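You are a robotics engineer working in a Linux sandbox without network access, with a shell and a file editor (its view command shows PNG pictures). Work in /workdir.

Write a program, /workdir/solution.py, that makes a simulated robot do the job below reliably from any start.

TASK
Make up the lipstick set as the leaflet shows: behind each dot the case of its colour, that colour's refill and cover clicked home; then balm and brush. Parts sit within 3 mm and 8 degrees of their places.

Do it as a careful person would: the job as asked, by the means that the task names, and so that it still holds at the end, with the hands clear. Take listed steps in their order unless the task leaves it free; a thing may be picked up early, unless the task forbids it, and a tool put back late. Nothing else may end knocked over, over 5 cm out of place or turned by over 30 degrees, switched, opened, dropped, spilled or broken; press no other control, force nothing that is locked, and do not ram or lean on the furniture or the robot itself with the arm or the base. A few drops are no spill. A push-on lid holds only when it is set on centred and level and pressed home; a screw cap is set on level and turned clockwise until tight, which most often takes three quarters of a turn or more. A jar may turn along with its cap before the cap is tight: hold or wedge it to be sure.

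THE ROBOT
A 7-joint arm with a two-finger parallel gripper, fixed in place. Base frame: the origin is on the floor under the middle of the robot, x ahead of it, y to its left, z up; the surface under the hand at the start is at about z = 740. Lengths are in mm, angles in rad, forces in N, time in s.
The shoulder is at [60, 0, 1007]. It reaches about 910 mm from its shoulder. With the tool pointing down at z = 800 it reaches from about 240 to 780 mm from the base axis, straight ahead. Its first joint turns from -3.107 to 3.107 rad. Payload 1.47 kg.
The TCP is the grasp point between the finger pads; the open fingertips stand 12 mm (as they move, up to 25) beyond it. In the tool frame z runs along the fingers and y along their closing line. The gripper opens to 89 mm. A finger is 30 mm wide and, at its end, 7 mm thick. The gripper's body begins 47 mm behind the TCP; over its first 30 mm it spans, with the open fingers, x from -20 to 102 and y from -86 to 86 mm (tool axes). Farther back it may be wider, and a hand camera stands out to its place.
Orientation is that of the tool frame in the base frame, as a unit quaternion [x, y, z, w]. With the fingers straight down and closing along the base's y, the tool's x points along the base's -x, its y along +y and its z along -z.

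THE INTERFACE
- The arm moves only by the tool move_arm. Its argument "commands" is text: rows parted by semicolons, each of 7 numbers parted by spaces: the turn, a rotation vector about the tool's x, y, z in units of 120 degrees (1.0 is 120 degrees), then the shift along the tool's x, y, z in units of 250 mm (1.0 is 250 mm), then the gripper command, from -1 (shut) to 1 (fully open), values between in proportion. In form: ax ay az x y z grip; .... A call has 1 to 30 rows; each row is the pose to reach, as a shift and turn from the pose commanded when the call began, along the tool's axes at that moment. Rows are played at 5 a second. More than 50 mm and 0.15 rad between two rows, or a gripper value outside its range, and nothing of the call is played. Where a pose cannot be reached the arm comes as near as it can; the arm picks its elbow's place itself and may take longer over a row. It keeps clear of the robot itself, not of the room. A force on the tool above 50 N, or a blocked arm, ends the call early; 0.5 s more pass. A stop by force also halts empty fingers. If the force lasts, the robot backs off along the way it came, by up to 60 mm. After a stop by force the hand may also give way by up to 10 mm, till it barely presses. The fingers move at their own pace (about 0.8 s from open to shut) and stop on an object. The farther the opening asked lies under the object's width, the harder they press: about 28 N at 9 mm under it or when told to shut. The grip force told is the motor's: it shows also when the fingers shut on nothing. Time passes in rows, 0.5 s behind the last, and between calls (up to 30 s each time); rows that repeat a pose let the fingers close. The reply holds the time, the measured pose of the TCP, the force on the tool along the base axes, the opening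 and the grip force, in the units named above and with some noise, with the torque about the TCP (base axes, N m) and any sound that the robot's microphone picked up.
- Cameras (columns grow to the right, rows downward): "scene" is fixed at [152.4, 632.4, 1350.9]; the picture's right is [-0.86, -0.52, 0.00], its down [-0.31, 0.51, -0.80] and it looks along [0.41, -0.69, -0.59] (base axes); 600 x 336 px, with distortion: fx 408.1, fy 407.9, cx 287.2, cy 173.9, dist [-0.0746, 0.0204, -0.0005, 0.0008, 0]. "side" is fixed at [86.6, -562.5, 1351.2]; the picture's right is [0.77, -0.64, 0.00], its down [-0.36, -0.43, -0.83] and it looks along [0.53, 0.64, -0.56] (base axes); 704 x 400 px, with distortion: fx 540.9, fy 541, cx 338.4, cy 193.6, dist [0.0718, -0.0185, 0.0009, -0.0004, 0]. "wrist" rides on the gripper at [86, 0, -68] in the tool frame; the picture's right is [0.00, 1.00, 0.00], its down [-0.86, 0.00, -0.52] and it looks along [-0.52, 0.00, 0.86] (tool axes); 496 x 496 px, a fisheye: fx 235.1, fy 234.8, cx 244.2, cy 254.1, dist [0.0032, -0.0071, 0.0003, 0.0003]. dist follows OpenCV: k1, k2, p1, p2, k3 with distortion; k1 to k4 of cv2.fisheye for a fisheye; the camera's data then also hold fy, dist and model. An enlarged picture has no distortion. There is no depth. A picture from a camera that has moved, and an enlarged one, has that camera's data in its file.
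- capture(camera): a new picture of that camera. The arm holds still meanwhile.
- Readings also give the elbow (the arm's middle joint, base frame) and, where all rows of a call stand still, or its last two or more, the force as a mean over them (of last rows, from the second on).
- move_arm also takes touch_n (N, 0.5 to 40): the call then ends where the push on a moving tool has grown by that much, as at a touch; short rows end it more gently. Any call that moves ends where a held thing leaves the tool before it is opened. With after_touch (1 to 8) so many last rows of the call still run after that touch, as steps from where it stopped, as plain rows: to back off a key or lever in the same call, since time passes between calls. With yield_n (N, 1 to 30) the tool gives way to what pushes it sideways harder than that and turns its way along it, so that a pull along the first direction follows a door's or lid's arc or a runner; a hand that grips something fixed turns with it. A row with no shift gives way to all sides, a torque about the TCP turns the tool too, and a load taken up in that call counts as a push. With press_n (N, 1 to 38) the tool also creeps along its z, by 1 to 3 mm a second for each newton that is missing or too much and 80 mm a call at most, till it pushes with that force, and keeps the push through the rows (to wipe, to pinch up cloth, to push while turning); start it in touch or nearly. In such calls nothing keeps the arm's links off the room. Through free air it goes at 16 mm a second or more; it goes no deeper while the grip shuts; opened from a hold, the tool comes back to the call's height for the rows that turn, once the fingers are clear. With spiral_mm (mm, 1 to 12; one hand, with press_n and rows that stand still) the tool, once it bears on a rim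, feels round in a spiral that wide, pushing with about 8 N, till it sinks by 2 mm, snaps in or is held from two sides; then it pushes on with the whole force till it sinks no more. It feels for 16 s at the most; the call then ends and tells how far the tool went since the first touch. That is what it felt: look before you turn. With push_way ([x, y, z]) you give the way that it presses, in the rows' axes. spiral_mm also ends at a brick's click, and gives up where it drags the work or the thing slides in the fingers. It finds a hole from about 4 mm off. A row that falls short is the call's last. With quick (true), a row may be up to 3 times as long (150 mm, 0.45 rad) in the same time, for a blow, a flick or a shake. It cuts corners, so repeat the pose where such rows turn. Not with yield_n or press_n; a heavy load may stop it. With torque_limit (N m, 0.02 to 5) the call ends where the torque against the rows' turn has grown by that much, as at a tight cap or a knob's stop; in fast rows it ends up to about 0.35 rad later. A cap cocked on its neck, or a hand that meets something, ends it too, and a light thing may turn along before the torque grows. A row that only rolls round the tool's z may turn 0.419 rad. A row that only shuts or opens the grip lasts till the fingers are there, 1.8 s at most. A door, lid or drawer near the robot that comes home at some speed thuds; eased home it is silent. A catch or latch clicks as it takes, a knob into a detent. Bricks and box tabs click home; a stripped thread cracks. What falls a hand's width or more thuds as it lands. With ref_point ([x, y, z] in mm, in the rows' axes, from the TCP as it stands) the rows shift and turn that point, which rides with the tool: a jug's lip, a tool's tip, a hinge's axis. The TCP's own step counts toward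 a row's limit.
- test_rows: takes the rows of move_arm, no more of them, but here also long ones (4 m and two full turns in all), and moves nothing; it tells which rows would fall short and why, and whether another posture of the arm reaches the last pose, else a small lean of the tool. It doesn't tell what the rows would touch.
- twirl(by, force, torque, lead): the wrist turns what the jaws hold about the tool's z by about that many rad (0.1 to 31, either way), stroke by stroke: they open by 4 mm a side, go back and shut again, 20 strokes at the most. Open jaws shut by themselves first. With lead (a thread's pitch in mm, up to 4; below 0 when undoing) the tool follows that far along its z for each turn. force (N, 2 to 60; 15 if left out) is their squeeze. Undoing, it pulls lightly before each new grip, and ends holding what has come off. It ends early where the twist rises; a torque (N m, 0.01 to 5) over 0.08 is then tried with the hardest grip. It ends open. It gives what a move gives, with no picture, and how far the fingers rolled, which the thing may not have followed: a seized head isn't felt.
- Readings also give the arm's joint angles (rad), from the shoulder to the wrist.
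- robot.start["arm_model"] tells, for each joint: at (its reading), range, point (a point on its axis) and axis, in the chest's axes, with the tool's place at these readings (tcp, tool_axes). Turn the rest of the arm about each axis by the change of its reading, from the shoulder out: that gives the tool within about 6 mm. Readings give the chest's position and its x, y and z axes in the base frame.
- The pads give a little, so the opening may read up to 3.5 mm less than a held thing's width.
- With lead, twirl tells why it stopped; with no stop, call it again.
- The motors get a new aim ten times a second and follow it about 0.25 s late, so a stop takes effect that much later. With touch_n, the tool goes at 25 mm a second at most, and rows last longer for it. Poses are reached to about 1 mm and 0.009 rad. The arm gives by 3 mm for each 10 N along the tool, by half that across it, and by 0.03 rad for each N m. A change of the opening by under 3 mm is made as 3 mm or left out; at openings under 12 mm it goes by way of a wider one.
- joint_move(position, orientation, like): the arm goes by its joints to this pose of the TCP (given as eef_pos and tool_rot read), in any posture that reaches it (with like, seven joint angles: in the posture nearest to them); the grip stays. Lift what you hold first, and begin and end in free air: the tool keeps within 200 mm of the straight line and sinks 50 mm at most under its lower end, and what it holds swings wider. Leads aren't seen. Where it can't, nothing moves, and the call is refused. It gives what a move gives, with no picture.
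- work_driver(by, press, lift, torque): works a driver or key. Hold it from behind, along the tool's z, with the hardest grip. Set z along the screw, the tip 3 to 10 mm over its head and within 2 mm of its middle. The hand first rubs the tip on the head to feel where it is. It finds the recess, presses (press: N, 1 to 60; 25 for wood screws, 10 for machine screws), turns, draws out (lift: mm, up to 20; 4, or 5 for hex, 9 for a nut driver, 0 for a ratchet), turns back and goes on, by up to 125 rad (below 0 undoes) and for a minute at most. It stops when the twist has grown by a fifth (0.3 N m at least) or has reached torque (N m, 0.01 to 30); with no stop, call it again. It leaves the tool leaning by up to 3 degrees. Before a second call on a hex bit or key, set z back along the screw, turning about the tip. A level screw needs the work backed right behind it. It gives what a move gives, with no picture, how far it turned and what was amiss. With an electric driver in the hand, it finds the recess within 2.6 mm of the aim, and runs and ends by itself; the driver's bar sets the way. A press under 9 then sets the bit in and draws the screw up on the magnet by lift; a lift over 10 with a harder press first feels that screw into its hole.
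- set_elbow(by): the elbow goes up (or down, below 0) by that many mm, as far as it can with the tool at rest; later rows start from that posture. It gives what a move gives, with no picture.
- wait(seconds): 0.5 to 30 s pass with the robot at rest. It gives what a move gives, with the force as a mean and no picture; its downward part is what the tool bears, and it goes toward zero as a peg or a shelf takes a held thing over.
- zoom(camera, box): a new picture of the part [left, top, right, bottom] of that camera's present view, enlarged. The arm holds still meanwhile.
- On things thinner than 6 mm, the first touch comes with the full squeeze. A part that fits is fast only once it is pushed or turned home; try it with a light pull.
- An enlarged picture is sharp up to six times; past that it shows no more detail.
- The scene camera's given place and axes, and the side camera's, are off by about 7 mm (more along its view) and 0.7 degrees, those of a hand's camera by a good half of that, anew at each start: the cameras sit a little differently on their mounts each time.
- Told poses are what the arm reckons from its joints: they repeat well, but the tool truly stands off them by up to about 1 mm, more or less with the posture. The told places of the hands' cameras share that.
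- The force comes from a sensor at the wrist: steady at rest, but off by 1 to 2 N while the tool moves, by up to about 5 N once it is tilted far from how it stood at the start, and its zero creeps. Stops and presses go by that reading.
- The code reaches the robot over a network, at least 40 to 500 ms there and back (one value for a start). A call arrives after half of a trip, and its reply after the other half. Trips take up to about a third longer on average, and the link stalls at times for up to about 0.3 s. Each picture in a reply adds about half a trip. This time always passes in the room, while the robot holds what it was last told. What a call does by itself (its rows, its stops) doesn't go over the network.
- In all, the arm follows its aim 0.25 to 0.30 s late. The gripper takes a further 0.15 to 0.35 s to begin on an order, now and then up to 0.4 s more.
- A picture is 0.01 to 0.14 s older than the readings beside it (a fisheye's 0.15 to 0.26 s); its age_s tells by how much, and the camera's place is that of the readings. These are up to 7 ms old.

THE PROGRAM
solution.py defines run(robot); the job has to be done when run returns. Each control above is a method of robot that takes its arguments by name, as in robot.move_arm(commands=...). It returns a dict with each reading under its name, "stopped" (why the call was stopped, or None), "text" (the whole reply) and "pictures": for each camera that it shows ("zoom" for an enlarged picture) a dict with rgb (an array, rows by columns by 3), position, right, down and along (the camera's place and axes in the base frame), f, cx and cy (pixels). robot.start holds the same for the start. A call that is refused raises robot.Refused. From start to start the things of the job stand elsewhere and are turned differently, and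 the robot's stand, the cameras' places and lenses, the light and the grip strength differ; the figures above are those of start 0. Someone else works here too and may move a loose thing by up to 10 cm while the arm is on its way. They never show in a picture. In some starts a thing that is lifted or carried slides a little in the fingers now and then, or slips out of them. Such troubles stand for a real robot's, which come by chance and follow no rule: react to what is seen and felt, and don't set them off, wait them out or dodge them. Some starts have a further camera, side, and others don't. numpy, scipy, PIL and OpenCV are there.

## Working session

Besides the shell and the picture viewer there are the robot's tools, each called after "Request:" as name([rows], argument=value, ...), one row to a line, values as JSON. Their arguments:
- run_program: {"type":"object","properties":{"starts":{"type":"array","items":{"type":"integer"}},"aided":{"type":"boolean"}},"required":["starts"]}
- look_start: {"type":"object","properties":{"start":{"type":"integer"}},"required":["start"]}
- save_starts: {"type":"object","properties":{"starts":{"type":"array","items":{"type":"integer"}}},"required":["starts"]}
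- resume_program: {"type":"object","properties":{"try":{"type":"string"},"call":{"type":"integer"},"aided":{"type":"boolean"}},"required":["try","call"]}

Start 0 reads:
clock: 0.0
eef_pos: [474.7, -10.2, 1039.8]
tool_rot: [0.0, 1.0, 0.0, 0.001]
force: [0.0, 0.0, 0.0]
torque: [0.0, 0.0, 0.0]
finger_gap: 88.7
gripper_force: 0.0
joint angles: [1.461, -0.73, -1.1, 2.018, -0.637, 1.52, -2.615]
elbow: [87.1, -181.9, 1240.9]
chest position: [-0.1, 0.1, 1007.0]
chest axes: [[1.0, -0.0002, 0.0], [0.0002, 1.0, 0.0], [0.0, 0.0, 1.0]]
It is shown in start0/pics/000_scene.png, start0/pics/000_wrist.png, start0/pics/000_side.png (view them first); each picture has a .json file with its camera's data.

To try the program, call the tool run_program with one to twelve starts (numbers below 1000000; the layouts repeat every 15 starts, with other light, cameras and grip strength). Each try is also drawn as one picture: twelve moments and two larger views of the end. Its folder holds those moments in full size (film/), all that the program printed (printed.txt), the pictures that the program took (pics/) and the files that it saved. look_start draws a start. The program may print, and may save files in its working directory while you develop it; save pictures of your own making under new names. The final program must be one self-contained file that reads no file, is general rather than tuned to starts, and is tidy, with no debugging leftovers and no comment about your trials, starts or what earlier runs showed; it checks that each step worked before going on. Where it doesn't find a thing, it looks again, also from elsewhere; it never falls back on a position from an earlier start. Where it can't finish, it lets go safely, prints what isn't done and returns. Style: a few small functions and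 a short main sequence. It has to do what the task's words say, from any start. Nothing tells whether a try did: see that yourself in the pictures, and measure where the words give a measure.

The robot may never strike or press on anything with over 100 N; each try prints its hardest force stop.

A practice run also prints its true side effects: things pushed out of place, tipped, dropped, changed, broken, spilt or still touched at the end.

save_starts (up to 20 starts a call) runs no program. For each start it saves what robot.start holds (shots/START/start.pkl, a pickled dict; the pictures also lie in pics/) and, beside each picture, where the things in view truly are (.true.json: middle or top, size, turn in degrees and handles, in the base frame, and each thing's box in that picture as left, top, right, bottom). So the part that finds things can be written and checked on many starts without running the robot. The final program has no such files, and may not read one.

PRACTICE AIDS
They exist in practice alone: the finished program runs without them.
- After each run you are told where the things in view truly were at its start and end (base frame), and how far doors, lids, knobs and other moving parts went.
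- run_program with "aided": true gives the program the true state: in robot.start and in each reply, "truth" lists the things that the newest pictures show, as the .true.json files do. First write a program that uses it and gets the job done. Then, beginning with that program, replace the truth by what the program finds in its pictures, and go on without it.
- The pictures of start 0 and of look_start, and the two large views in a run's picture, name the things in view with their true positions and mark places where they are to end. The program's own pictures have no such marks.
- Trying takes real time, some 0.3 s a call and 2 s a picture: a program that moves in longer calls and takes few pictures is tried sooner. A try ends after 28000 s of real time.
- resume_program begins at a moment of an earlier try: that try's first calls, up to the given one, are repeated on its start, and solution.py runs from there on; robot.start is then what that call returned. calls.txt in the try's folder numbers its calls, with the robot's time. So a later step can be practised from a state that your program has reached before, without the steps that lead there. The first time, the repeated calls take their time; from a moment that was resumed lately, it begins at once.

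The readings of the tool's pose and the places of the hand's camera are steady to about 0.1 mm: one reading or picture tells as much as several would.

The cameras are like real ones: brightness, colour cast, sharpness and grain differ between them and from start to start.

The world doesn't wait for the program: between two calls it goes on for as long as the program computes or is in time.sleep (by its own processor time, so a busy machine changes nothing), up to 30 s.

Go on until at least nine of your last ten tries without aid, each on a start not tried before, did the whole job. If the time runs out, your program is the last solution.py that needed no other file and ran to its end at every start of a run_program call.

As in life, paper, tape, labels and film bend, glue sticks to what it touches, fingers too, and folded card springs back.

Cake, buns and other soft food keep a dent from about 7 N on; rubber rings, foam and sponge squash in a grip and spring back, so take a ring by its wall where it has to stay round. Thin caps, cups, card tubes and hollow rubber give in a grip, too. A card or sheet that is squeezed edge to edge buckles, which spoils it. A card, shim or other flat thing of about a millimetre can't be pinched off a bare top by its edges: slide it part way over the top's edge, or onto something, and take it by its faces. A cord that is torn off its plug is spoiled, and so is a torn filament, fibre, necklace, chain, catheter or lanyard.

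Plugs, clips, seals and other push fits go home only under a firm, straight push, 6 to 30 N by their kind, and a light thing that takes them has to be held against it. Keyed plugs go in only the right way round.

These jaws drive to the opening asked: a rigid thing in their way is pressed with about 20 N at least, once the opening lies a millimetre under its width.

```bash
cd /workdir; ls -laR . | head -50; cat start0/pics/*.json; nproc; free -g; python3 -c "import cv2, numpy, scipy; print(cv2.__version__, numpy.__version__, scipy.__version__)"
```

```text
.:
total 16
drwxr-xr-x  4 agent agent 4096 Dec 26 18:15 .
drwxr-xr-x 22 root  root  4096 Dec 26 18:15 ..
drwxr-xr-x  2 agent agent 4096 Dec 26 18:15 pics
drwxr-xr-x  3 agent agent 4096 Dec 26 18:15 start0

./pics:
total 8
drwxr-xr-x 2 agent agent 4096 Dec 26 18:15 .
drwxr-xr-x 4 agent agent 4096 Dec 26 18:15 ..

./start0:
total 12
drwxr-xr-x 3 agent agent 4096 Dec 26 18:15 .
drwxr-xr-x 4 agent agent 4096 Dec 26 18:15 ..
drwxr-xr-x 2 agent agent 4096 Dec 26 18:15 pics

./start0/pics:
total 952
drwxr-xr-x 2 agent agent   4096 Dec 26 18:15 .
drwxr-xr-x 3 agent agent   4096 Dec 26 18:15 ..
-rw-r--r-- 1 agent agent    274 Jan  1  1970 000_scene.json
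-rw-r--r-- 1 agent agent 267125 Jan  1  1970 000_scene.png
-rw-r--r-- 1 agent agent    274 Jan  1  1970 000_side.json
-rw-r--r-- 1 agent agent 361297 Jan  1  1970 000_side.png
-rw-r--r-- 1 agent agent    269 Jan  1  1970 000_wrist.json
-rw-r--r-- 1 agent agent 315526 Jan  1  1970 000_wrist.png
{"position": [152.4, 632.4, 1350.9], "right": [-0.857, -0.5153, 0.0], "down": [-0.3058, 0.5086, -0.8049], "along": [0.4147, -0.6898, -0.5934], "f": 408.1, "cx": 287.2, "cy": 173.9, "fy": 407.9, "dist": [-0.0746, 0.0204, -0.0005, 0.0008, 0], "model": "radial", "age_s": 0.05}{"position": [86.6, -562.5, 1351.2], "right": [0.7658, -0.643, 0.0], "down": [-0.3572, -0.4254, -0.8315], "along": [0.5347, 0.6368, -0.5555], "f": 540.9, "cx": 338.4, "cy": 193.6, "fy": 541.0, "dist": [0.0718, -0.0185, 0.0009, -0.0004, 0], "model": "radial", "age_s": 0.045}{"position": [389.0, -9.1, 1107.8], "right": [0.0011, 1.0, 0.0003], "down": [0.8559, -0.0012, 0.5172], "along": [0.5172, -0.0003, -0.8559], "f": 235.1, "cx": 244.2, "cy": 254.1, "fy": 234.8, "dist": [0.0032, -0.0071, 0.0003, 0.0003], "model": "fisheye", "age_s": 0.205}2
               total        used        free      shared  buff/cache   available
Mem:               3           0           3           0           0           3
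Swap:              0           0           0
4.12.0 2.3.5 1.16.1
```

View /workdir/start0/pics/000_scene.png

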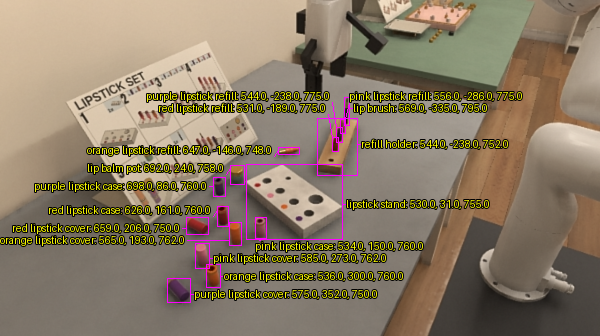

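View /workdir/start0/pics/000_wrist.png

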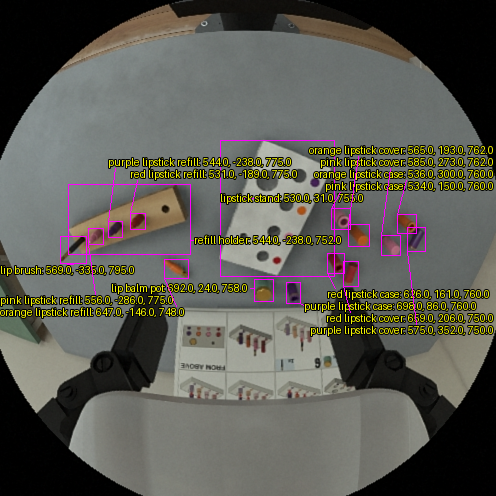

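View /workdir/start0/pics/000_side.png

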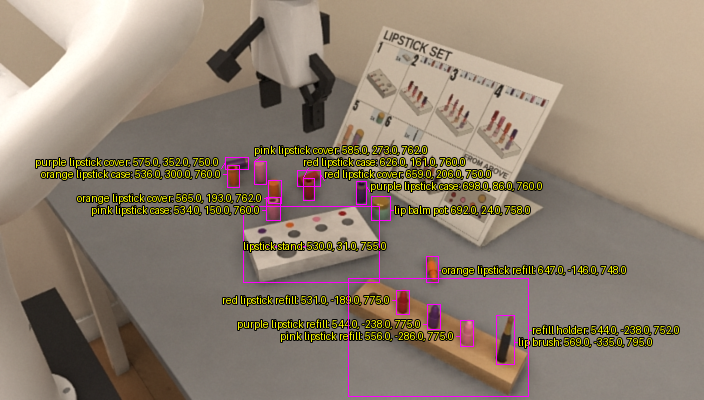

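Request:
save_starts(starts=[0,1,2,3,4,5,6,7,8,9,10,11,12,13,14])

```text
shots/0: start.pkl, pics/000_scene.true.json, pics/000_wrist.true.json, pics/000_side.true.json
shots/1: start.pkl, pics/000_scene.true.json, pics/000_wrist.true.json, pics/000_side.true.json
shots/2: start.pkl, pics/000_scene.true.json, pics/000_wrist.true.json, pics/000_side.true.json
shots/3: start.pkl, pics/000_scene.true.json, pics/000_wrist.true.json, pics/000_side.true.json
shots/4: start.pkl, pics/000_scene.true.json, pics/000_wrist.true.json, pics/000_side.true.json
shots/5: start.pkl, pics/000_scene.true.json, pics/000_wrist.true.json, pics/000_side.true.json
shots/6: start.pkl, pics/000_scene.true.json, pics/000_wrist.true.json, pics/000_side.true.json
shots/7: start.pkl, pics/000_scene.true.json, pics/000_wrist.true.json, pics/000_side.true.json
shots/8: start.pkl, pics/000_scene.true.json, pics/000_wrist.true.json, pics/000_side.true.json
shots/9: start.pkl, pics/000_scene.true.json, pics/000_wrist.true.json, pics/000_side.true.json
shots/10: start.pkl, pics/000_scene.true.json, pics/000_wrist.true.json, pics/000_side.true.json
shots/11: start.pkl, pics/000_scene.true.json, pics/000_wrist.true.json, pics/000_side.true.json
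shots/12: start.pkl, pics/000_scene.true.json, pics/000_wrist.true.json, pics/000_side.true.json
shots/13: start.pkl, pics/000_scene.true.json, pics/000_wrist.true.json, pics/000_side.true.json
shots/14: start.pkl, pics/000_scene.true.json, pics/000_wrist.true.json, pics/000_side.true.json
```

```bash
cd /workdir; ls -R shots/0; cat shots/0/pics/000_wrist.true.json; python3 -c "
import pickle
d=pickle.load(open('shots/0/start.pkl','rb'))
for k,v in d.items():
    if k=='pictures':
        for c,p in v.items(): print(c,{a:(b if a!='rgb' else b.shape) for a,b in p.items()})
    else: print(k,v)
"
```

```text
shots/0:
pics
start.pkl

shots/0/pics:
000_scene.json
000_scene.png
000_scene.true.json
000_side.json
000_side.png
000_side.true.json
000_wrist.json
000_wrist.png
000_wrist.true.json
{"time_s": 0.0, "things": [{"name": "lipstick stand", "centre": [530.0, 31.0, 755.0], "size": [210.0, 110.0, 30.0], "yaw": 160.0, "tilt": 0, "foot_top_z": [740.0, 770.0], "box": [220, 140, 334, 276]}, {"name": "red lipstick case", "centre": [626.0, 161.0, 760.0], "size": [21.0, 21.0, 40.0], "yaw": -65.0, "tilt": 0, "foot_top_z": [740.0, 780.0], "box": [327, 253, 344, 273]}, {"name": "pink lipstick case", "centre": [534.0, 150.0, 760.0], "size": [21.0, 21.0, 40.0], "yaw": -81.0, "tilt": 0, "foot_top_z": [740.0, 780.0], "box": [331, 208, 350, 229]}, {"name": "orange lipstick case", "centre": [536.0, 300.0, 760.0], "size": [21.0, 21.0, 40.0], "yaw": -88.0, "tilt": 0, "foot_top_z": [740.0, 780.0], "box": [397, 214, 416, 233]}, {"name": "purple lipstick case", "centre": [698.0, 86.0, 760.0], "size": [21.0, 21.0, 40.0], "yaw": 172.0, "tilt": 0, "foot_top_z": [740.0, 780.0], "box": [286, 282, 300, 303]}, {"name": "lip brush", "centre": [569.0, -335.0, 795.0], "size": [12.0, 12.0, 101.0], "yaw":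 -75.0, "tilt": 0, "foot_top_z": [745.0, 846.0], "box": [60, 236, 86, 263]}, {"name": "lip balm pot", "centre": [692.0, 24.0, 758.0], "size": [32.0, 32.0, 36.0], "yaw": -62.0, "tilt": 0, "foot_top_z": [740.0, 776.0], "box": [254, 279, 273, 301]}, {"name": "red lipstick refill", "centre": [531.0, -189.0, 775.0], "size": [16.0, 16.0, 55.0], "yaw": -75.0, "tilt": 0, "foot_top_z": [747.0, 802.0], "box": [130, 213, 145, 229]}, {"name": "red lipstick cover", "centre": [659.0, 206.0, 750.0], "size": [21.0, 21.0, 45.0], "yaw": -1.0, "tilt": 90, "foot_top_z": [740.0, 761.0], "box": [343, 261, 358, 286]}, {"name": "pink lipstick refill", "centre": [556.0, -286.0, 775.0], "size": [16.0, 16.0, 55.0], "yaw": -75.0, "tilt": 0, "foot_top_z": [747.0, 802.0], "box": [88, 228, 103, 244]}, {"name": "pink lipstick cover", "centre": [585.0, 273.0, 762.0], "size": [21.0, 21.0, 45.0], "yaw": -98.0, "tilt": 0, "foot_top_z": [740.0, 785.0], "box": [381, 235, 400, 255]}, {"name": "orange lipstick refill", "centre": [647.0, -146.0, 748.0], "size": [16.0, 16.0, 55.0], "yaw": 49.0, "tilt": 90, "foot_top_z": [740.0, 756.0], "box": [164, 259, 188, 278]}, {"name": "orange lipstick cover", "centre": [565.0, 193.0, 762.0], "size": [21.0, 21.0, 45.0], "yaw": -115.0, "tilt": 0, "foot_top_z": [740.0, 785.0], "box": [348, 224, 369, 246]}, {"name": "purple lipstick refill", "centre": [544.0, -238.0, 775.0], "size": [16.0, 16.0, 55.0], "yaw": -75.0, "tilt": 0, "foot_top_z": [747.0, 802.0], "box": [108, 221, 122, 237]}, {"name": "purple lipstick cover", "centre": [575.0, 352.0, 750.0], "size": [21.0, 21.0, 45.0], "yaw": -14.0, "tilt": 90, "foot_top_z": [740.0, 761.0], "box": [407, 227, 425, 251]}, {"name": "refill holder", "centre": [544.0, -238.0, 752.0], "size": [250.0, 60.0, 24.0], "yaw": -75.0, "tilt": 0, "foot_top_z":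 [740.0, 764.0], "box": [68, 184, 190, 254]}]}stopped None
text clock: 0.0
eef_pos: [474.7, -10.2, 1039.8]
tool_rot: [0.0, 1.0, 0.0, 0.001]
force: [0.0, 0.0, 0.0]
torque: [0.0, 0.0, 0.0]
finger_gap: 88.7
gripper_force: 0.0
joint angles: [1.461, -0.73, -1.1, 2.018, -0.637, 1.52, -2.615]
elbow: [87.1, -181.9, 1240.9]
chest position: [-0.1, 0.1, 1007.0]
chest axes: [[1.0, -0.0002, 0.0], [0.0002, 1.0, 0.0], [0.0, 0.0, 1.0]]
clock 0.0
eef_pos [474.7, -10.2, 1039.8]
tool_rot [0.0, 1.0, 0.0, 0.001]
force [0.0, 0.0, 0.0]
torque [0.0, 0.0, 0.0]
finger_gap 88.7
gripper_force 0.0
joint angles [1.461, -0.73, -1.1, 2.018, -0.637, 1.52, -2.615]
elbow [87.1, -181.9, 1240.9]
chest position [-0.1, 0.1, 1007.0]
chest axes [[1.0, -0.0002, 0.0], [0.0002, 1.0, 0.0], [0.0, 0.0, 1.0]]
scene {'position': array([ 152.4,  632.4, 1350.9]), 'right': array([-0.857 , -0.5153,  0.    ]), 'down': array([-0.3058,  0.5086, -0.8049]), 'along': array([ 0.4147, -0.6898, -0.5934]), 'f': 408.1, 'cx': 287.2, 'cy': 173.9, 'fy': 407.9, 'dist': array([-0.0746,  0.0204, -0.0005,  0.0008,  0.    ]), 'model': 'radial', 'age_s': 0.05, 'rgb': (336, 600, 3)}
wrist {'position': array([ 389. ,   -9.1, 1107.8]), 'right': array([1.1e-03, 1.0e+00, 3.0e-04]), 'down': array([ 0.8559, -0.0012,  0.5172]), 'along': array([ 5.172e-01, -3.000e-04, -8.559e-01]), 'f': 235.1, 'cx': 244.2, 'cy': 254.1, 'fy': 234.8, 'dist': array([ 0.0032, -0.0071,  0.0003,  0.0003]), 'model': 'fisheye', 'age_s': 0.205, 'rgb': (496, 496, 3)}
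side {'position': array([  86.6, -562.5, 1351.2]), 'right': array([ 0.7658, -0.643 ,  0.    ]), 'down': array([-0.3572, -0.4254, -0.8315]), 'along': array([ 0.5347,  0.6368, -0.5555]), 'f': 540.9, 'cx': 338.4, 'cy': 193.6, 'fy': 541.0, 'dist': array([ 0.0718, -0.0185,  0.0009, -0.0004,  0.    ]), 'model': 'radial', 'age_s': 0.045, 'rgb': (400, 704, 3)}
arm_model {'at': [1.46136, -0.72937, -1.10043, 2.0176, -0.63792, 1.52053, -2.61503], 'range': [[-3.05433, 3.05433], [-2.02458, 2.05949], [-3.05433, 3.05433], [-0.05236, 3.15905], [-3.05433, 3.05433], [-1.65806, 3.10669], [-3.05433, 3.05433]], 'point': [[60.0, 0.0, 0.0], [60.0, 0.0, 0.0], [38.7, -194.1, 218.4], [87.1, -181.6, 234.3], [408.8, -48.2, 279.5], [408.8, -48.2, 279.5], [474.6, -10.0, 182.5]], 'axis': [[0.0, 0.0, 1.0], [-0.994, 0.1092, 0.0], [-0.0728, -0.6625, 0.7456], [-0.378, 0.7101, 0.5941], [0.8638, 0.5014, -0.0497], [-0.5021, 0.8648, -0.0009], [0.0009, -0.0005, -1.0]], 'slides': [False, False, False, False, False, False, False], 'tcp': [474.7, -10.1, 32.7], 'tool_axes': [[-1.0, 0.0005, -0.0009], [0.0005, 1.0, -0.0005], [0.0009, -0.0005, -1.0]]}
```

```bash
cd /workdir; python3 -c "
import json,pickle
for s in range(15):
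    d=pickle.load(open(f'shots/{s}/start.pkl','rb'))
    print('=====',s,d['eef_pos'],d['tool_rot'],list(d['pictures']),d['chest position'], d['arm_model']['point'][0],d['joint angles'], {c:p['rgb'].shape for c,p in d['pictures'].items()})
    T={}
    for c in d['pictures']:
        for t in json.load(open(f'shots/{s}/pics/000_{c}.true.json'))['things']:
            T.setdefault(t['name'],t); T[t['name']].setdefault('c',[]).append(c[:2])
    for n in sorted(T,key=lambda n:n.split()[::-1]):
        t=T[n]; print('  ',n.ljust(26),t['centre'],t['size'],t['yaw'],t['tilt'],t['foot_top_z'],'' if len(t['c'])==3 else t['c'],{k:v for k,v in t.items() if k not in 'name centre size yaw tilt foot_top_z box c'.split()} or '')
" | sed 's/\.0//g'
```

```text
===== 0 [474.7, -10.2, 1039.8] [0, 1, 0, 001] ['scene', 'wrist', 'side'] [-0.1, 0.1, 1007] [60, 0, 0] [1.461, -0.73, -1.1, 218, -0.637, 1.52, -2.615] {'scene': (336, 600, 3), 'wrist': (496, 496, 3), 'side': (400, 704, 3)}
   lip brush                  [569, -335, 795] [12, 12, 101] -75 0 [745, 846]  
   orange lipstick case       [536, 300, 760] [21, 21, 40] -88 0 [740, 780]  
   pink lipstick case         [534, 150, 760] [21, 21, 40] -81 0 [740, 780]  
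   purple lipstick case       [698, 86, 760] [21, 21, 40] 172 0 [740, 780]  
   red lipstick case          [626, 161, 760] [21, 21, 40] -65 0 [740, 780]  
   orange lipstick cover      [565, 193, 762] [21, 21, 45] -115 0 [740, 785]  
   pink lipstick cover        [585, 273, 762] [21, 21, 45] -98 0 [740, 785]  
   purple lipstick cover      [575, 352, 750] [21, 21, 45] -14 90 [740, 761]  
   red lipstick cover         [659, 206, 750] [21, 21, 45] -1 90 [740, 761]  
   refill holder              [544, -238, 752] [250, 60, 24] -75 0 [740, 764]  
   lip balm pot               [692, 24, 758] [32, 32, 36] -62 0 [740, 776]  
   orange lipstick refill     [647, -146, 748] [16, 16, 55] 49 90 [740, 756]  
   pink lipstick refill       [556, -286, 775] [16, 16, 55] -75 0 [747, 802]  
   purple lipstick refill     [544, -238, 775] [16, 16, 55] -75 0 [747, 802]  
   red lipstick refill        [531, -189, 775] [16, 16, 55] -75 0 [747, 802]  
   lipstick stand             [530, 31, 755] [210, 110, 30] 160 0 [740, 770]  
===== 1 [502, -18.3, 1006.6] [0, 1, 0, -001] ['scene', 'wrist', 'side'] [0.1, -0.2, 1007.1] [60, 0, 0] [1.543, -0.682, -1.257, 207, -0.653, 1.421, -2.658] {'scene': (336, 600, 3), 'wrist': (496, 496, 3), 'side': (400, 704, 3)}
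   lip brush                  [609, -276, 795] [12, 12, 101] -104 0 [745, 846]  
   orange lipstick case       [456, 323, 760] [21, 21, 40] -81 0 [740, 780]  
   pink lipstick case         [441, 192, 760] [21, 21, 40] 122 0 [740, 780]  
   purple lipstick case       [522, 243, 760] [21, 21, 40] 134 0 [740, 780]  
   red lipstick case          [561, 323, 760] [21, 21, 40] -64 0 [740, 780]  
   orange lipstick cover      [638, 132, 750] [21, 21, 45] -177 90 [740, 761]  
   pink lipstick cover        [604, 283, 762] [21, 21, 45] -106 0 [740, 785]  
   purple lipstick cover      [667, 349, 762] [21, 21, 45] -74 0 [740, 785]  
   red lipstick cover         [565, 172, 750] [21, 21, 45] 99 90 [740, 761]  
   refill holder              [632, -179, 752] [250, 60, 24] -104 0 [740, 764]  
   lip balm pot               [635, 50, 758] [32, 32, 36] 105 0 [740, 776]  
   orange lipstick refill     [656, -82, 775] [16, 16, 55] -104 0 [747, 802]  
   pink lipstick refill       [615, -414, 748] [16, 16, 55] -67 90 [740, 756]  
   purple lipstick refill     [632, -179, 775] [16, 16, 55] -104 0 [747, 802]  
   red lipstick refill        [644, -131, 775] [16, 16, 55] -104 0 [747, 802]  
   lipstick stand             [458, -12, 755] [210, 110, 30] 97 0 [740, 770]  
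===== 2 [454.6, 87, 1051.3] [001, 1, 0, 0] ['scene', 'wrist', 'side'] [0.1, -0, 1007] [60, 0, 0] [1.627, -0.698, -138, 226, -0.588, 1.527, -2.402] {'scene': (336, 600, 3), 'wrist': (496, 496, 3), 'side': (400, 704, 3)}
   lip brush                  [683, -353, 795] [12, 12, 101] -111 0 [745, 846]  
   orange lipstick case       [579, 359, 760] [21, 21, 40] -115 0 [740, 780]  
   pink lipstick case         [613, 203, 760] [21, 21, 40] 91 0 [740, 780]  
   purple lipstick case       [529, 291, 760] [21, 21, 40] -54 0 [740, 780]  
   red lipstick case          [576, 282, 760] [21, 21, 40] -119 0 [740, 780]  
   orange lipstick cover      [729, 184, 762] [21, 21, 45] -94 0 [740, 785]  
   pink lipstick cover        [653, 307, 762] [21, 21, 45] -125 0 [740, 785]  
   purple lipstick cover      [691, 411, 750] [21, 21, 45] 71 90 [740, 761]  
   red lipstick cover         [713, 259, 762] [21, 21, 45] -98 0 [740, 785]  
   lip balm pot               [491, -191, 758] [32, 32, 36] 101 0 [740, 776]  
   orange lipstick refill     [755, -166, 775] [16, 16, 55] -111 0 [747, 802]  
   pink lipstick refill       [701, -306, 775] [16, 16, 55] -111 0 [747, 802]  
   purple lipstick refill     [719, -259, 775] [16, 16, 55] -111 0 [747, 802]  
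   red lipstick refill        [737, -212, 775] [16, 16, 55] -111 0 [747, 802]  
   lipstick stand             [587, 92, 755] [210, 110, 30] -14 0 [740, 770]  
===== 3 [439.1, 304, 1053.5] [0, 1, 0, 0] ['scene', 'wrist', 'side'] [-0.3, 0.1, 1006.9] [60, 0, 0] [0.637, 021, 04, 1.77, 0, 1.351, -2.466] {'scene': (336, 600, 3), 'wrist': (496, 496, 3), 'side': (400, 704, 3)}
   lip brush                  [448, -349, 795] [12, 12, 101] -105 0 [745, 846]  
   orange lipstick case       [426, 316, 760] [21, 21, 40] -59 0 [740, 780]  
   pink lipstick case         [607, 30, 760] [21, 21, 40] -52 0 [740, 780]  
   purple lipstick case       [429, 193, 760] [21, 21, 40] -99 0 [740, 780]  
   red lipstick case          [491, 280, 760] [21, 21, 40] -85 0 [740, 780]  
   orange lipstick cover      [591, 204, 762] [21, 21, 45] -83 0 [740, 785]  
   pink lipstick cover        [555, 256, 762] [21, 21, 45] -108 0 [740, 785]  
   purple lipstick cover      [743, 322, 762] [21, 21, 45] -109 0 [740, 785]  
   red lipstick cover         [506, 188, 750] [21, 21, 45] 154 90 [740, 761]  
   lip balm pot               [664, -307, 758] [32, 32, 36] -160 0 [740, 776]  
   orange lipstick refill     [621, -43, 748] [16, 16, 55] 2 90 [740, 756]  
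   pink lipstick refill       [461, -300, 775] [16, 16, 55] -105 0 [747, 802]  
   purple lipstick refill     [474, -252, 775] [16, 16, 55] -105 0 [747, 802]  
   red lipstick refill        [486, -204, 775] [16, 16, 55] -105 0 [747, 802]  
   lipstick stand             [451, 17, 755] [210, 110, 30] -15 0 [740, 770]  
===== 4 [406.3, 293.4, 1032.8] [001, 1, -001, 0] ['scene', 'wrist', 'side'] [-0, -0, 1006.8] [60, 0, 0] [0.7, -084, 003, 1.944, 0, 1.281, -2.436] {'scene': (336, 600, 3), 'wrist': (496, 496, 3), 'side': (400, 704, 3)}
   lip brush                  [615, -370, 795] [12, 12, 101] -94 0 [745, 846]  
   orange lipstick case       [474, 185, 760] [21, 21, 40] -95 0 [740, 780]  
   pink lipstick case         [647, 11, 760] [21, 21, 40] -99 0 [740, 780]  
   purple lipstick case       [599, 175, 760] [21, 21, 40] -94 0 [740, 780]  
   red lipstick case          [512, 229, 760] [21, 21, 40] -74 0 [740, 780]  
   orange lipstick cover      [639, 135, 762] [21, 21, 45] -101 0 [740, 785]  
   pink lipstick cover        [688, 234, 762] [21, 21, 45] -129 0 [740, 785]  
   purple lipstick cover      [569, 312, 762] [21, 21, 45] -98 0 [740, 785]  
   red lipstick cover         [679, 54, 762] [21, 21, 45] -85 0 [740, 785]  
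   lip balm pot               [495, -228, 758] [32, 32, 36] 120 0 [740, 776]  
   orange lipstick refill     [629, -170, 775] [16, 16, 55] -94 0 [747, 802]  
   pink lipstick refill       [618, -320, 775] [16, 16, 55] -94 0 [747, 802]  
   purple lipstick refill     [622, -270, 775] [16, 16, 55] -94 0 [747, 802]  
   red lipstick refill        [625, -220, 775] [16, 16, 55] -94 0 [747, 802]  
   lipstick stand             [499, 4, 755] [210, 110, 30] 166 0 [740, 770]  
===== 5 [491.8, 6.6, 1004.6] [001, 1, -001, 001] ['scene', 'wrist', 'side'] [-0, -0.1, 1007] [60, 0, 0] [1.518, -0.646, -1.211, 256, -0.613, 1.384, -2.623] {'scene': (336, 600, 3), 'wrist': (496, 496, 3), 'side': (400, 704, 3)}
   lip brush                  [562, -469, 795] [12, 12, 101] -102 0 [745, 846]  
   orange lipstick case       [536, 204, 760] [21, 21, 40] -83 0 [740, 780]  
   pink lipstick case         [560, -7, 760] [21, 21, 40] -98 0 [740, 780]  
   purple lipstick case       [502, 129, 760] [21, 21, 40] -79 0 [740, 780]  
   red lipstick case          [448, 128, 760] [21, 21, 40] -44 0 [740, 780]  
   orange lipstick cover      [644, 38, 750] [21, 21, 45] -113 90 [740, 761]  
   pink lipstick cover        [564, 118, 762] [21, 21, 45] -71 0 [740, 785]  
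   purple lipstick cover      [572, 260, 762] [21, 21, 45] -115 0 [740, 785]  
   red lipstick cover         [529, 45, 762] [21, 21, 45] -107 0 [740, 785]  
   leaflet                    [799, -177, 873] [420, 193, 265] -94 0 [740, 1005]  
   lip balm pot               [433, 51, 758] [32, 32, 36] 50 0 [740, 776]  
   orange lipstick refill     [603, -273, 775] [16, 16, 55] -102 0 [747, 802]  
   pink lipstick refill       [573, -420, 775] [16, 16, 55] -102 0 [747, 802]  
   purple lipstick refill     [583, -371, 775] [16, 16, 55] -102 0 [747, 802]  
   red lipstick refill        [593, -322, 775] [16, 16, 55] -102 0 [747, 802]  
   lipstick stand             [522, -114, 755] [210, 110, 30] -167 0 [740, 770]  
===== 6 [466.6, 259.5, 987.6] [002, 1, 0, 0] ['scene', 'wrist', 'side'] [0.1, 0, 1007] [60, 0, 0] [0.408, 03, 0.161, 1.946, -005, 1.166, -2.566] {'scene': (336, 600, 3), 'wrist': (496, 496, 3), 'side': (400, 704, 3)}
   lip brush                  [688, -408, 795] [12, 12, 101] -93 0 [745, 846]  
   orange lipstick case       [463, 282, 760] [21, 21, 40] -71 0 [740, 780]  
   pink lipstick case         [537, 151, 760] [21, 21, 40] -121 0 [740, 780]  
   purple lipstick case       [625, 126, 760] [21, 21, 40] -60 0 [740, 780]  
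   red lipstick case          [483, 129, 760] [21, 21, 40] -99 0 [740, 780]  
   orange lipstick cover      [735, 87, 762] [21, 21, 45] -101 0 [740, 785]  
   pink lipstick cover        [562, 277, 762] [21, 21, 45] -121 0 [740, 785]  
   purple lipstick cover      [644, 288, 762] [21, 21, 45] -120 0 [740, 785]  
   red lipstick cover         [718, 208, 762] [21, 21, 45] -90 0 [740, 785]  
   lip balm pot               [692, -14, 758] [32, 32, 36] 107 0 [740, 776]  
   orange lipstick refill     [699, -209, 775] [16, 16, 55] -93 0 [747, 802]  
   pink lipstick refill       [721, -500, 748] [16, 16, 55] 161 90 [740, 756]  
   purple lipstick refill     [694, -308, 775] [16, 16, 55] -93 0 [747, 802]  
   red lipstick refill        [696, -258, 775] [16, 16, 55] -93 0 [747, 802]  
   lipstick stand             [552, -47, 755] [210, 110, 30] -57 0 [740, 770]  
===== 7 [428.4, -175.1, 1020.4] [0, 1, 0, 0] ['scene', 'wrist', 'side'] [0, -0.1, 1007.1] [60, 0, 0] [-0.674, -0.241, 0.208, 2.133, 052, 1.246, 2.653] {'scene': (336, 600, 3), 'wrist': (496, 496, 3), 'side': (400, 704, 3)}
   lip brush                  [617, -167, 795] [12, 12, 101] -68 0 [745, 846]  
   orange lipstick case       [611, 417, 760] [21, 21, 40] -98 0 [740, 780]  
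   pink lipstick case         [466, 167, 760] [21, 21, 40] -86 0 [740, 780]  
   purple lipstick case       [687, 234, 760] [21, 21, 40] -98 0 [740, 780]  
   red lipstick case          [490, 386, 760] [21, 21, 40] -77 0 [740, 780]  
   orange lipstick cover      [525, 243, 750] [21, 21, 45] -148 90 [740, 761]  
   pink lipstick cover        [697, 342, 762] [21, 21, 45] -101 0 [740, 785]  
   purple lipstick cover      [561, 455, 762] [21, 21, 45] -109 0 [740, 785]  
   red lipstick cover         [637, 331, 762] [21, 21, 45] -70 0 [740, 785]  
   refill holder              [580, -75, 752] [250, 60, 24] -68 0 [740, 764]  
   lip balm pot               [514, -257, 758] [32, 32, 36] 156 0 [740, 776]  
   orange lipstick refill     [543, 18, 775] [16, 16, 55] -68 0 [747, 802]  
   pink lipstick refill       [599, -121, 775] [16, 16, 55] -68 0 [747, 802]  
   purple lipstick refill     [580, -75, 775] [16, 16, 55] -68 0 [747, 802]  
   red lipstick refill        [561, -28, 775] [16, 16, 55] -68 0 [747, 802]  
   lipstick stand             [408, -135, 755] [210, 110, 30] -89 0 [740, 770]  
===== 8 [454.4, -90.7, 1038.7] [0, 1, -001, 0] ['scene', 'wrist', 'side'] [0.1, 0.1, 1006.9] [60, 0, 0] [-1.698, -0.778, 166, 251, 0.661, 1.541, 2.334] {'scene': (336, 600, 3), 'wrist': (496, 496, 3), 'side': (400, 704, 3)}
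   lip brush                  [616, -483, 795] [12, 12, 101] -68 0 [745, 846]  
   orange lipstick case       [403, 247, 760] [21, 21, 40] -91 0 [740, 780]  
   pink lipstick case         [400, 23, 760] [21, 21, 40] 125 0 [740, 780]  
   purple lipstick case       [626, 13, 760] [21, 21, 40] -87 0 [740, 780]  
   red lipstick case          [493, 208, 760] [21, 21, 40] -58 0 [740, 780]  
   orange lipstick cover      [634, -68, 750] [21, 21, 45] -13 90 [740, 761]  
   pink lipstick cover        [565, 210, 762] [21, 21, 45] -51 0 [740, 785]  
   purple lipstick cover      [615, 236, 762] [21, 21, 45] -86 0 [740, 785]  
   red lipstick cover         [545, 102, 762] [21, 21, 45] -103 0 [740, 785]  
   leaflet                    [794, 11, 873] [420, 193, 265] -90 0 [740, 1005]  
   lip balm pot               [745, -299, 758] [32, 32, 36] 36 0 [740, 776]  
   orange lipstick refill     [633, -161, 748] [16, 16, 55] -119 90 [740, 756]  
   pink lipstick refill       [597, -437, 775] [16, 16, 55] -68 0 [747, 802]  
   purple lipstick refill     [578, -391, 775] [16, 16, 55] -68 0 [747, 802]  
   red lipstick refill        [559, -344, 775] [16, 16, 55] -68 0 [747, 802]  
   lipstick stand             [447, -128, 755] [210, 110, 30] 112 0 [740, 770]  
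===== 9 [395, 241.3, 1083.4] [0, 1, 0, 001] ['scene', 'wrist', 'side'] [-0.2, 0.1, 1007.1] [60, 0, 0] [0.766, -0.225, -0.124, 1.943, -028, 1.421, -2.492] {'scene': (336, 600, 3), 'wrist': (496, 496, 3), 'side': (400, 704, 3)}
   lip brush                  [570, -490, 795] [12, 12, 101] -110 0 [745, 846]  
   orange lipstick case       [530, 129, 760] [21, 21, 40] -93 0 [740, 780]  
   pink lipstick case         [510, 68, 760] [21, 21, 40] -93 0 [740, 780]  
   purple lipstick case       [558, 32, 760] [21, 21, 40] 22 0 [740, 780]  
   red lipstick case          [481, 152, 760] [21, 21, 40] -111 0 [740, 780]  
   orange lipstick cover      [666, 79, 762] [21, 21, 45] -128 0 [740, 785]  
   pink lipstick cover        [752, 184, 762] [21, 21, 45] -87 0 [740, 785]  
   purple lipstick cover      [599, 174, 750] [21, 21, 45] -20 90 [740, 761]  
   red lipstick cover         [617, 120, 762] [21, 21, 45] -119 0 [740, 785]  
   lip balm pot               [428, -340, 758] [32, 32, 36] 13 0 [740, 776]  
   orange lipstick refill     [568, -226, 748] [16, 16, 55] 175 90 [740, 756]  
   pink lipstick refill       [587, -443, 775] [16, 16, 55] -110 0 [747, 802]  
   purple lipstick refill     [603, -396, 775] [16, 16, 55] -110 0 [747, 802]  
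   red lipstick refill        [620, -349, 775] [16, 16, 55] -110 0 [747, 802]  
   lipstick stand             [566, -97, 755] [210, 110, 30] -152 0 [740, 770]  
===== 10 [424.1, -324.6, 1028.7] [0, 1, 0, 0] ['scene', 'wrist', 'side'] [-0.1, 0, 1007.1] [60, 0, 0] [-0.665, 031, -065, 1.827, 002, 1.285, 2.412] {'scene': (336, 600, 3), 'wrist': (496, 496, 3), 'side': (400, 704, 3)}
   lip brush                  [648, -319, 795] [12, 12, 101] -98 0 [745, 846]  
   orange lipstick case       [531, 327, 760] [21, 21, 40] -93 0 [740, 780]  
   pink lipstick case         [491, 125, 760] [21, 21, 40] -99 0 [740, 780]  
   purple lipstick case       [591, 219, 760] [21, 21, 40] 142 0 [740, 780]  
   red lipstick case          [517, 284, 760] [21, 21, 40] -99 0 [740, 780]  
   orange lipstick cover      [719, 241, 762] [21, 21, 45] -93 0 [740, 785]  
   pink lipstick cover        [578, 280, 762] [21, 21, 45] -83 0 [740, 785]  
   purple lipstick cover      [650, 370, 750] [21, 21, 45] 9 90 [740, 761]  
   red lipstick cover         [642, 277, 750] [21, 21, 45] -17 90 [740, 761]  
   refill holder              [661, -220, 752] [250, 60, 24] -98 0 [740, 764]  
   lip balm pot               [452, 46, 758] [32, 32, 36] -9 0 [740, 776]  
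   orange lipstick refill     [674, -121, 775] [16, 16, 55] -98 0 [747, 802]  
   pink lipstick refill       [654, -269, 775] [16, 16, 55] -98 0 [747, 802]  
   purple lipstick refill     [661, -220, 775] [16, 16, 55] -98 0 [747, 802]  
   red lipstick refill        [667, -170, 775] [16, 16, 55] -98 0 [747, 802]  
   lipstick stand             [634, 73, 755] [210, 110, 30] 130 0 [740, 770]  
===== 11 [457.7, 69.6, 1035.2] [001, 1, 0, 0] ['scene', 'wrist', 'side'] [0.1, -0, 1007] [60, 0, 0] [1.609, -0.742, -163, 265, -0.632, 1.51, -2.412] {'scene': (336, 600, 3), 'wrist': (496, 496, 3), 'side': (400, 704, 3)}
   lip brush                  [576, -326, 795] [12, 12, 101] -82 0 [745, 846]  
   orange lipstick case       [421, 309, 760] [21, 21, 40] -126 0 [740, 780]  
   pink lipstick case         [520, 205, 760] [21, 21, 40] -91 0 [740, 780]  
   purple lipstick case       [460, 153, 760] [21, 21, 40] -76 0 [740, 780]  
   red lipstick case          [534, 335, 760] [21, 21, 40] -53 0 [740, 780]  
   orange lipstick cover      [580, 135, 750] [21, 21, 45] 110 90 [740, 761]  
   pink lipstick cover        [600, 322, 762] [21, 21, 45] -86 0 [740, 785]  
   purple lipstick cover      [634, 381, 762] [21, 21, 45] -103 0 [740, 785]  
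   red lipstick cover         [615, 277, 762] [21, 21, 45] -106 0 [740, 785]  
   refill holder              [562, -227, 752] [250, 60, 24] -82 0 [740, 764]  
   lip balm pot               [709, -376, 758] [32, 32, 36] -176 0 [740, 776]  
   orange lipstick refill     [548, -128, 775] [16, 16, 55] -82 0 [747, 802]  
   pink lipstick refill       [569, -276, 775] [16, 16, 55] -82 0 [747, 802]  
   purple lipstick refill     [562, -227, 775] [16, 16, 55] -82 0 [747, 802]  
   red lipstick refill        [555, -177, 775] [16, 16, 55] -82 0 [747, 802]  
   lipstick stand             [434, 33, 755] [210, 110, 30] 12 0 [740, 770]  
===== 12 [450.3, -108.5, 1025.1] [0, 1, 0, 0] ['scene', 'wrist', 'side'] [-0.1, 0.1, 1007] [60, 0, 0] [-1.766, -0.815, 187, 279, 0.702, 1.534, 2.26] {'scene': (336, 600, 3), 'wrist': (496, 496, 3), 'side': (400, 704, 3)}
   lip brush                  [490, -289, 795] [12, 12, 101] -124 0 [745, 846]  
   orange lipstick case       [456, 307, 760] [21, 21, 40] -84 0 [740, 780]  
   pink lipstick case         [529, 161, 760] [21, 21, 40] -115 0 [740, 780]  
   purple lipstick case       [578, 208, 760] [21, 21, 40] 113 0 [740, 780]  
   red lipstick case          [470, 348, 760] [21, 21, 40] -76 0 [740, 780]  
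   orange lipstick cover      [603, 118, 762] [21, 21, 45] -97 0 [740, 785]  
   pink lipstick cover        [661, 270, 750] [21, 21, 45] 65 90 [740, 761]  
   purple lipstick cover      [630, 325, 762] [21, 21, 45] -51 0 [740, 785]  
   red lipstick cover         [698, 171, 762] [21, 21, 45] -59 0 [740, 785]  
   refill holder              [546, -206, 752] [250, 60, 24] -124 0 [740, 764]  
   lip balm pot               [443, 113, 758] [32, 32, 36] -32 0 [740, 776]  
   orange lipstick refill     [602, -123, 775] [16, 16, 55] -124 0 [747, 802]  
   pink lipstick refill       [518, -247, 775] [16, 16, 55] -124 0 [747, 802]  
   purple lipstick refill     [546, -206, 775] [16, 16, 55] -124 0 [747, 802]  
   red lipstick refill        [574, -164, 775] [16, 16, 55] -124 0 [747, 802]  
   lipstick stand             [496, 7, 755] [210, 110, 30] -4 0 [740, 770]  
===== 13 [426.8, 178.5, 1076.5] [-001, 1, 001, 0] ['scene', 'wrist', 'side'] [0.1, 0.1, 1007] [60, 0, 0] [1.391, -0.363, -0.778, 1.97, -0.253, 1.438, -2.463] {'scene': (336, 600, 3), 'wrist': (496, 496, 3), 'side': (400, 704, 3)}
   lip brush                  [667, -403, 795] [12, 12, 101] -76 0 [745, 846]  
   orange lipstick case       [549, 352, 760] [21, 21, 40] -94 0 [740, 780]  
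   pink lipstick case         [566, 95, 760] [21, 21, 40] -94 0 [740, 780]  
   purple lipstick case       [411, 214, 760] [21, 21, 40] -56 0 [740, 780]  
   red lipstick case          [492, 174, 760] [21, 21, 40] -79 0 [740, 780]  
   orange lipstick cover      [636, 99, 762] [21, 21, 45] -118 0 [740, 785]  
   pink lipstick cover        [494, 294, 762] [21, 21, 45] -56 0 [740, 785]  
   purple lipstick cover      [663, 374, 750] [21, 21, 45] 6 90 [740, 761]  
   red lipstick cover         [618, 218, 762] [21, 21, 45] -61 0 [740, 785]  
   lip balm pot               [416, -218, 758] [32, 32, 36] 38 0 [740, 776]  
   orange lipstick refill     [618, -209, 775] [16, 16, 55] -76 0 [747, 802]  
   pink lipstick refill       [666, -469, 748] [16, 16, 55] -128 90 [737, 759]  
   purple lipstick refill     [643, -306, 775] [16, 16, 55] -76 0 [747, 802]  
   red lipstick refill        [630, -258, 775] [16, 16, 55] -76 0 [747, 802]  
   lipstick stand             [458, -10, 755] [210, 110, 30] 173 0 [740, 770]  
===== 14 [376.6, 268.7, 1074.4] [002, 1, 001, 0] ['scene', 'wrist', 'side'] [0.1, 0.1, 1006.9] [60, 0, 0] [0.764, -0.216, -054, 1.962, -01, 1.396, -2.424] {'scene': (336, 600, 3), 'wrist': (496, 496, 3), 'side': (400, 704, 3)}
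   lip brush                  [650, -493, 795] [12, 12, 101] -93 0 [745, 846]  
   orange lipstick case       [465, 221, 760] [21, 21, 40] 89 0 [740, 780]  
   pink lipstick case         [536, -33, 760] [21, 21, 40] -89 0 [740, 780]  
   purple lipstick case       [576, 110, 760] [21, 21, 40] 10 0 [740, 780]  
   red lipstick case          [588, 158, 760] [21, 21, 40] -11 0 [740, 780]  
   orange lipstick cover      [706, -60, 762] [21, 21, 45] -62 0 [740, 785]  
   pink lipstick cover        [708, 111, 762] [21, 21, 45] -105 0 [740, 785]  
   purple lipstick cover      [644, 147, 762] [21, 21, 45] -89 0 [740, 785]  
   red lipstick cover         [570, 55, 750] [21, 21, 45] 105 90 [740, 761]  
   lip balm pot               [512, -259, 758] [32, 32, 36] 100 0 [740, 776]  
   orange lipstick refill     [623, -172, 748] [16, 16, 55] -19 90 [740, 756]  
   pink lipstick refill       [652, -443, 775] [16, 16, 55] -93 0 [747, 802]  
   purple lipstick refill     [655, -393, 775] [16, 16, 55] -93 0 [747, 802]  
   red lipstick refill        [657, -343, 775] [16, 16, 55] -93 0 [747, 802]  
   lipstick stand             [418, 59, 755] [210, 110, 30] -114 0 [740, 770]  
```

```bash
cd /workdir; mkdir -p v; python3 -c "
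import pickle,numpy as np,cv2
for nm,cam in (('sc','scene'),('wr','wrist'),('si','side')):
  for g,ss in enumerate([range(0,6),range(6,12),range(12,15)]):
    ims=[pickle.load(open(f'shots/{s}/start.pkl','rb'))['pictures'][cam]['rgb'] for s in ss]
    while len(ims)%3: ims.append(ims[0]*0)
    m=np.vstack([np.hstack(ims[i:i+3]) for i in range(0,len(ims),3)])
    cv2.imwrite(f'v/{nm}{g}.png',m[:,:,::-1])
"
```

```text
(no output)
```

View /workdir/v/sc0.png

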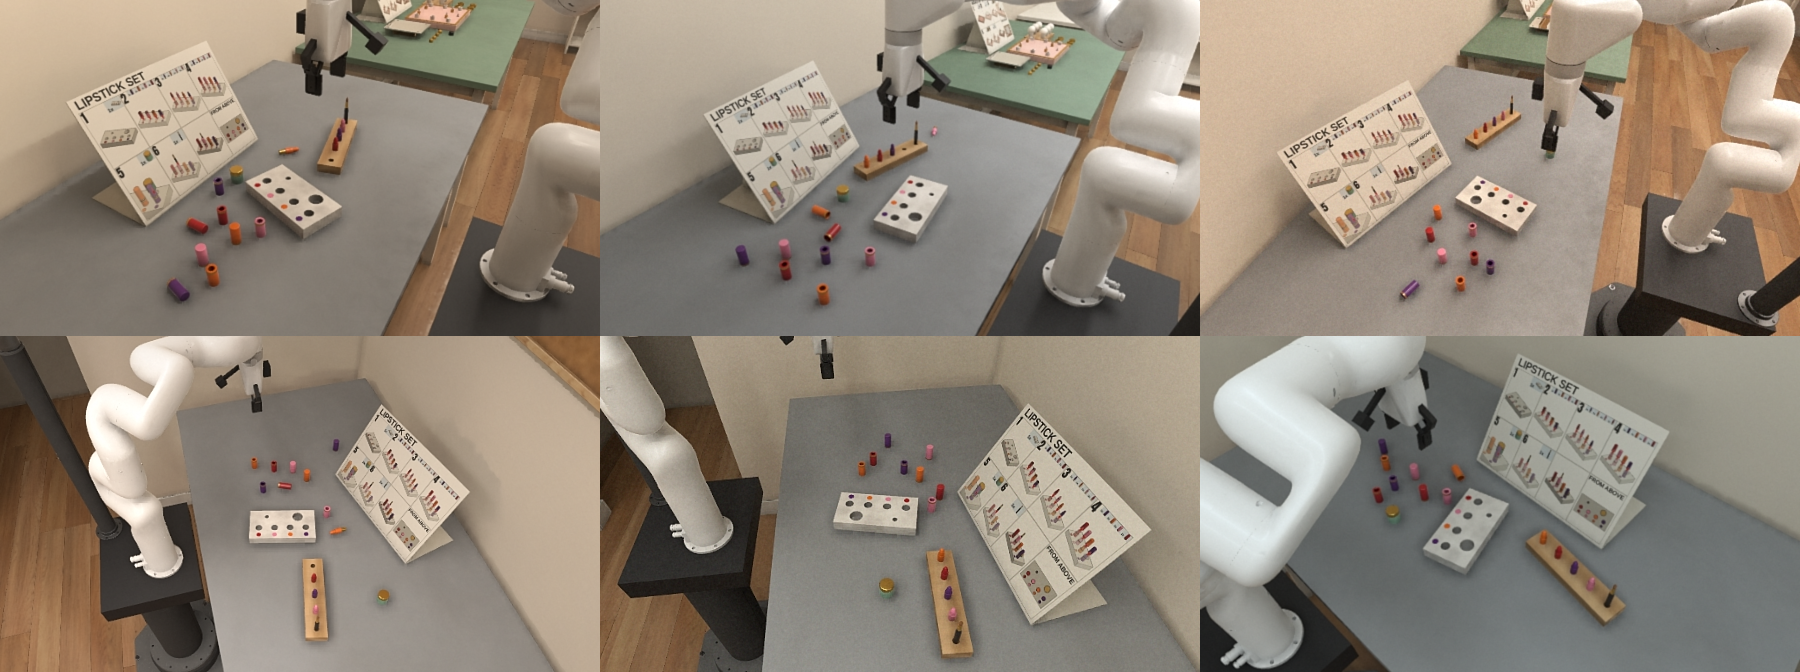

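View /workdir/v/wr0.png

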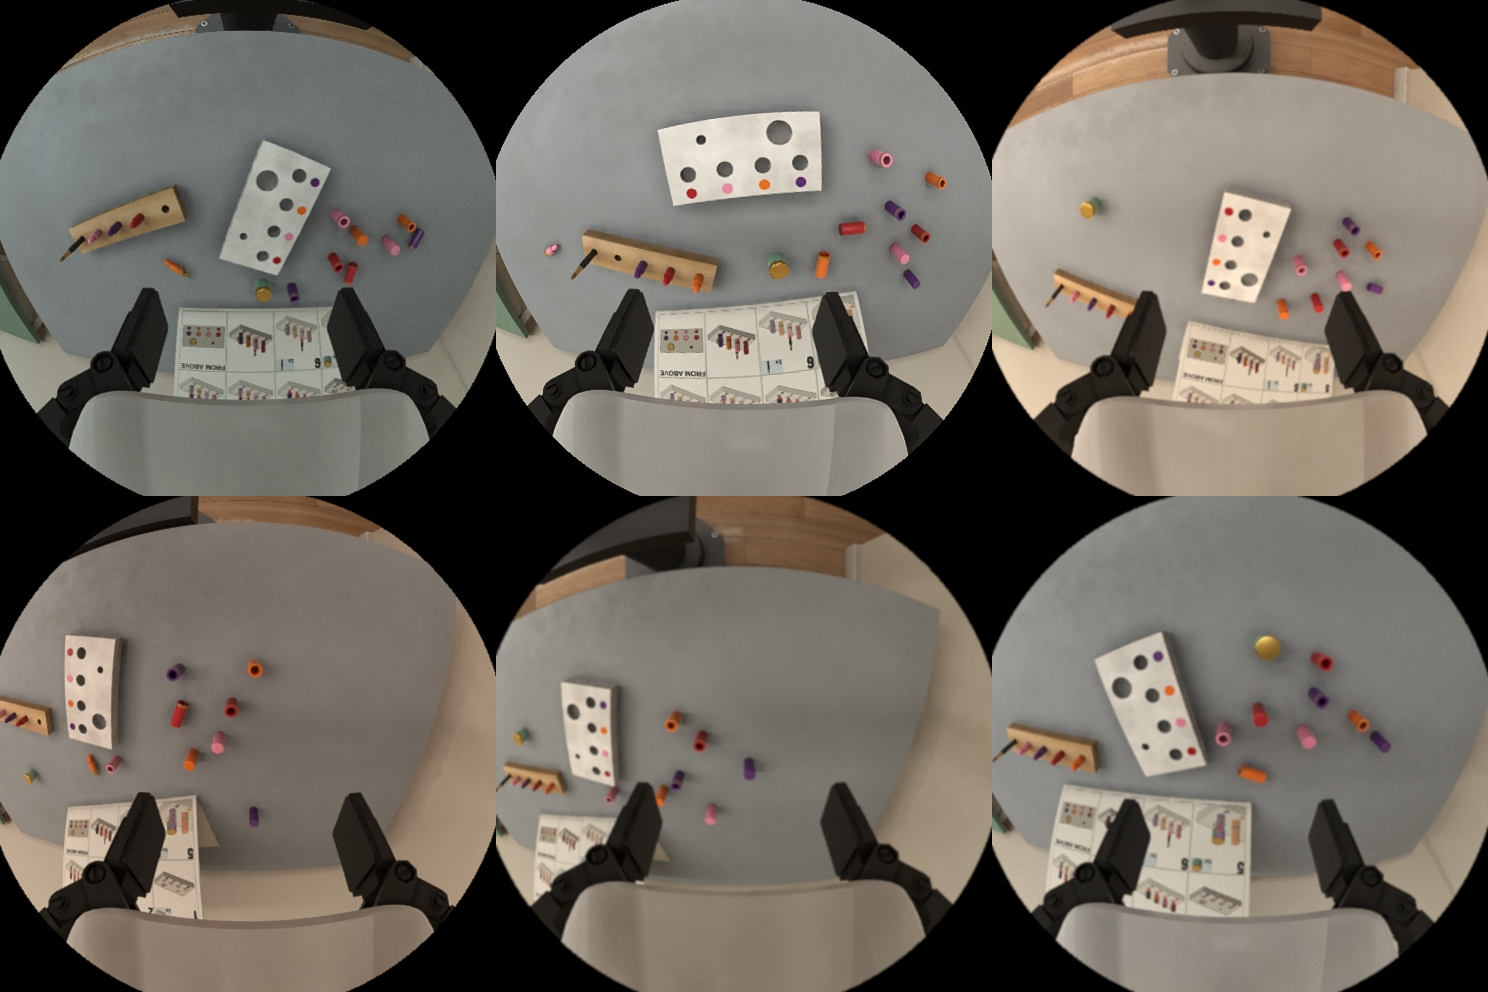

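```bash
cd /workdir; cat > solution.py <<'EOF'
import numpy as np, cv2
def run(robot):
    print([a for a in dir(robot) if not a.startswith('_')])
    def z(cam, box, name):
        r = robot.zoom(camera=cam, box=box)
        p = r['pictures']['zoom']
        print(name, {k:(v if k!='rgb' else v.shape) for k,v in p.items()}, r['text'])
    z('scene',[60,35,270,230],'a')
    z('side',[330,20,570,250],'b')
    z('side',[360,30,470,130],'b')
    z('side',[440,60,560,170],'b')
    z('side',[330,100,440,200],'b')
    z('side',[420,130,530,240],'b')
    z('scene',[100,150,200,230],'a')
    z('scene',[160,160,280,310],'a')
    z('side',[380,250,530,380],'b')
    z('wrist',[200,130,440,320],'b')
EOF
```

```text
(no output)
```

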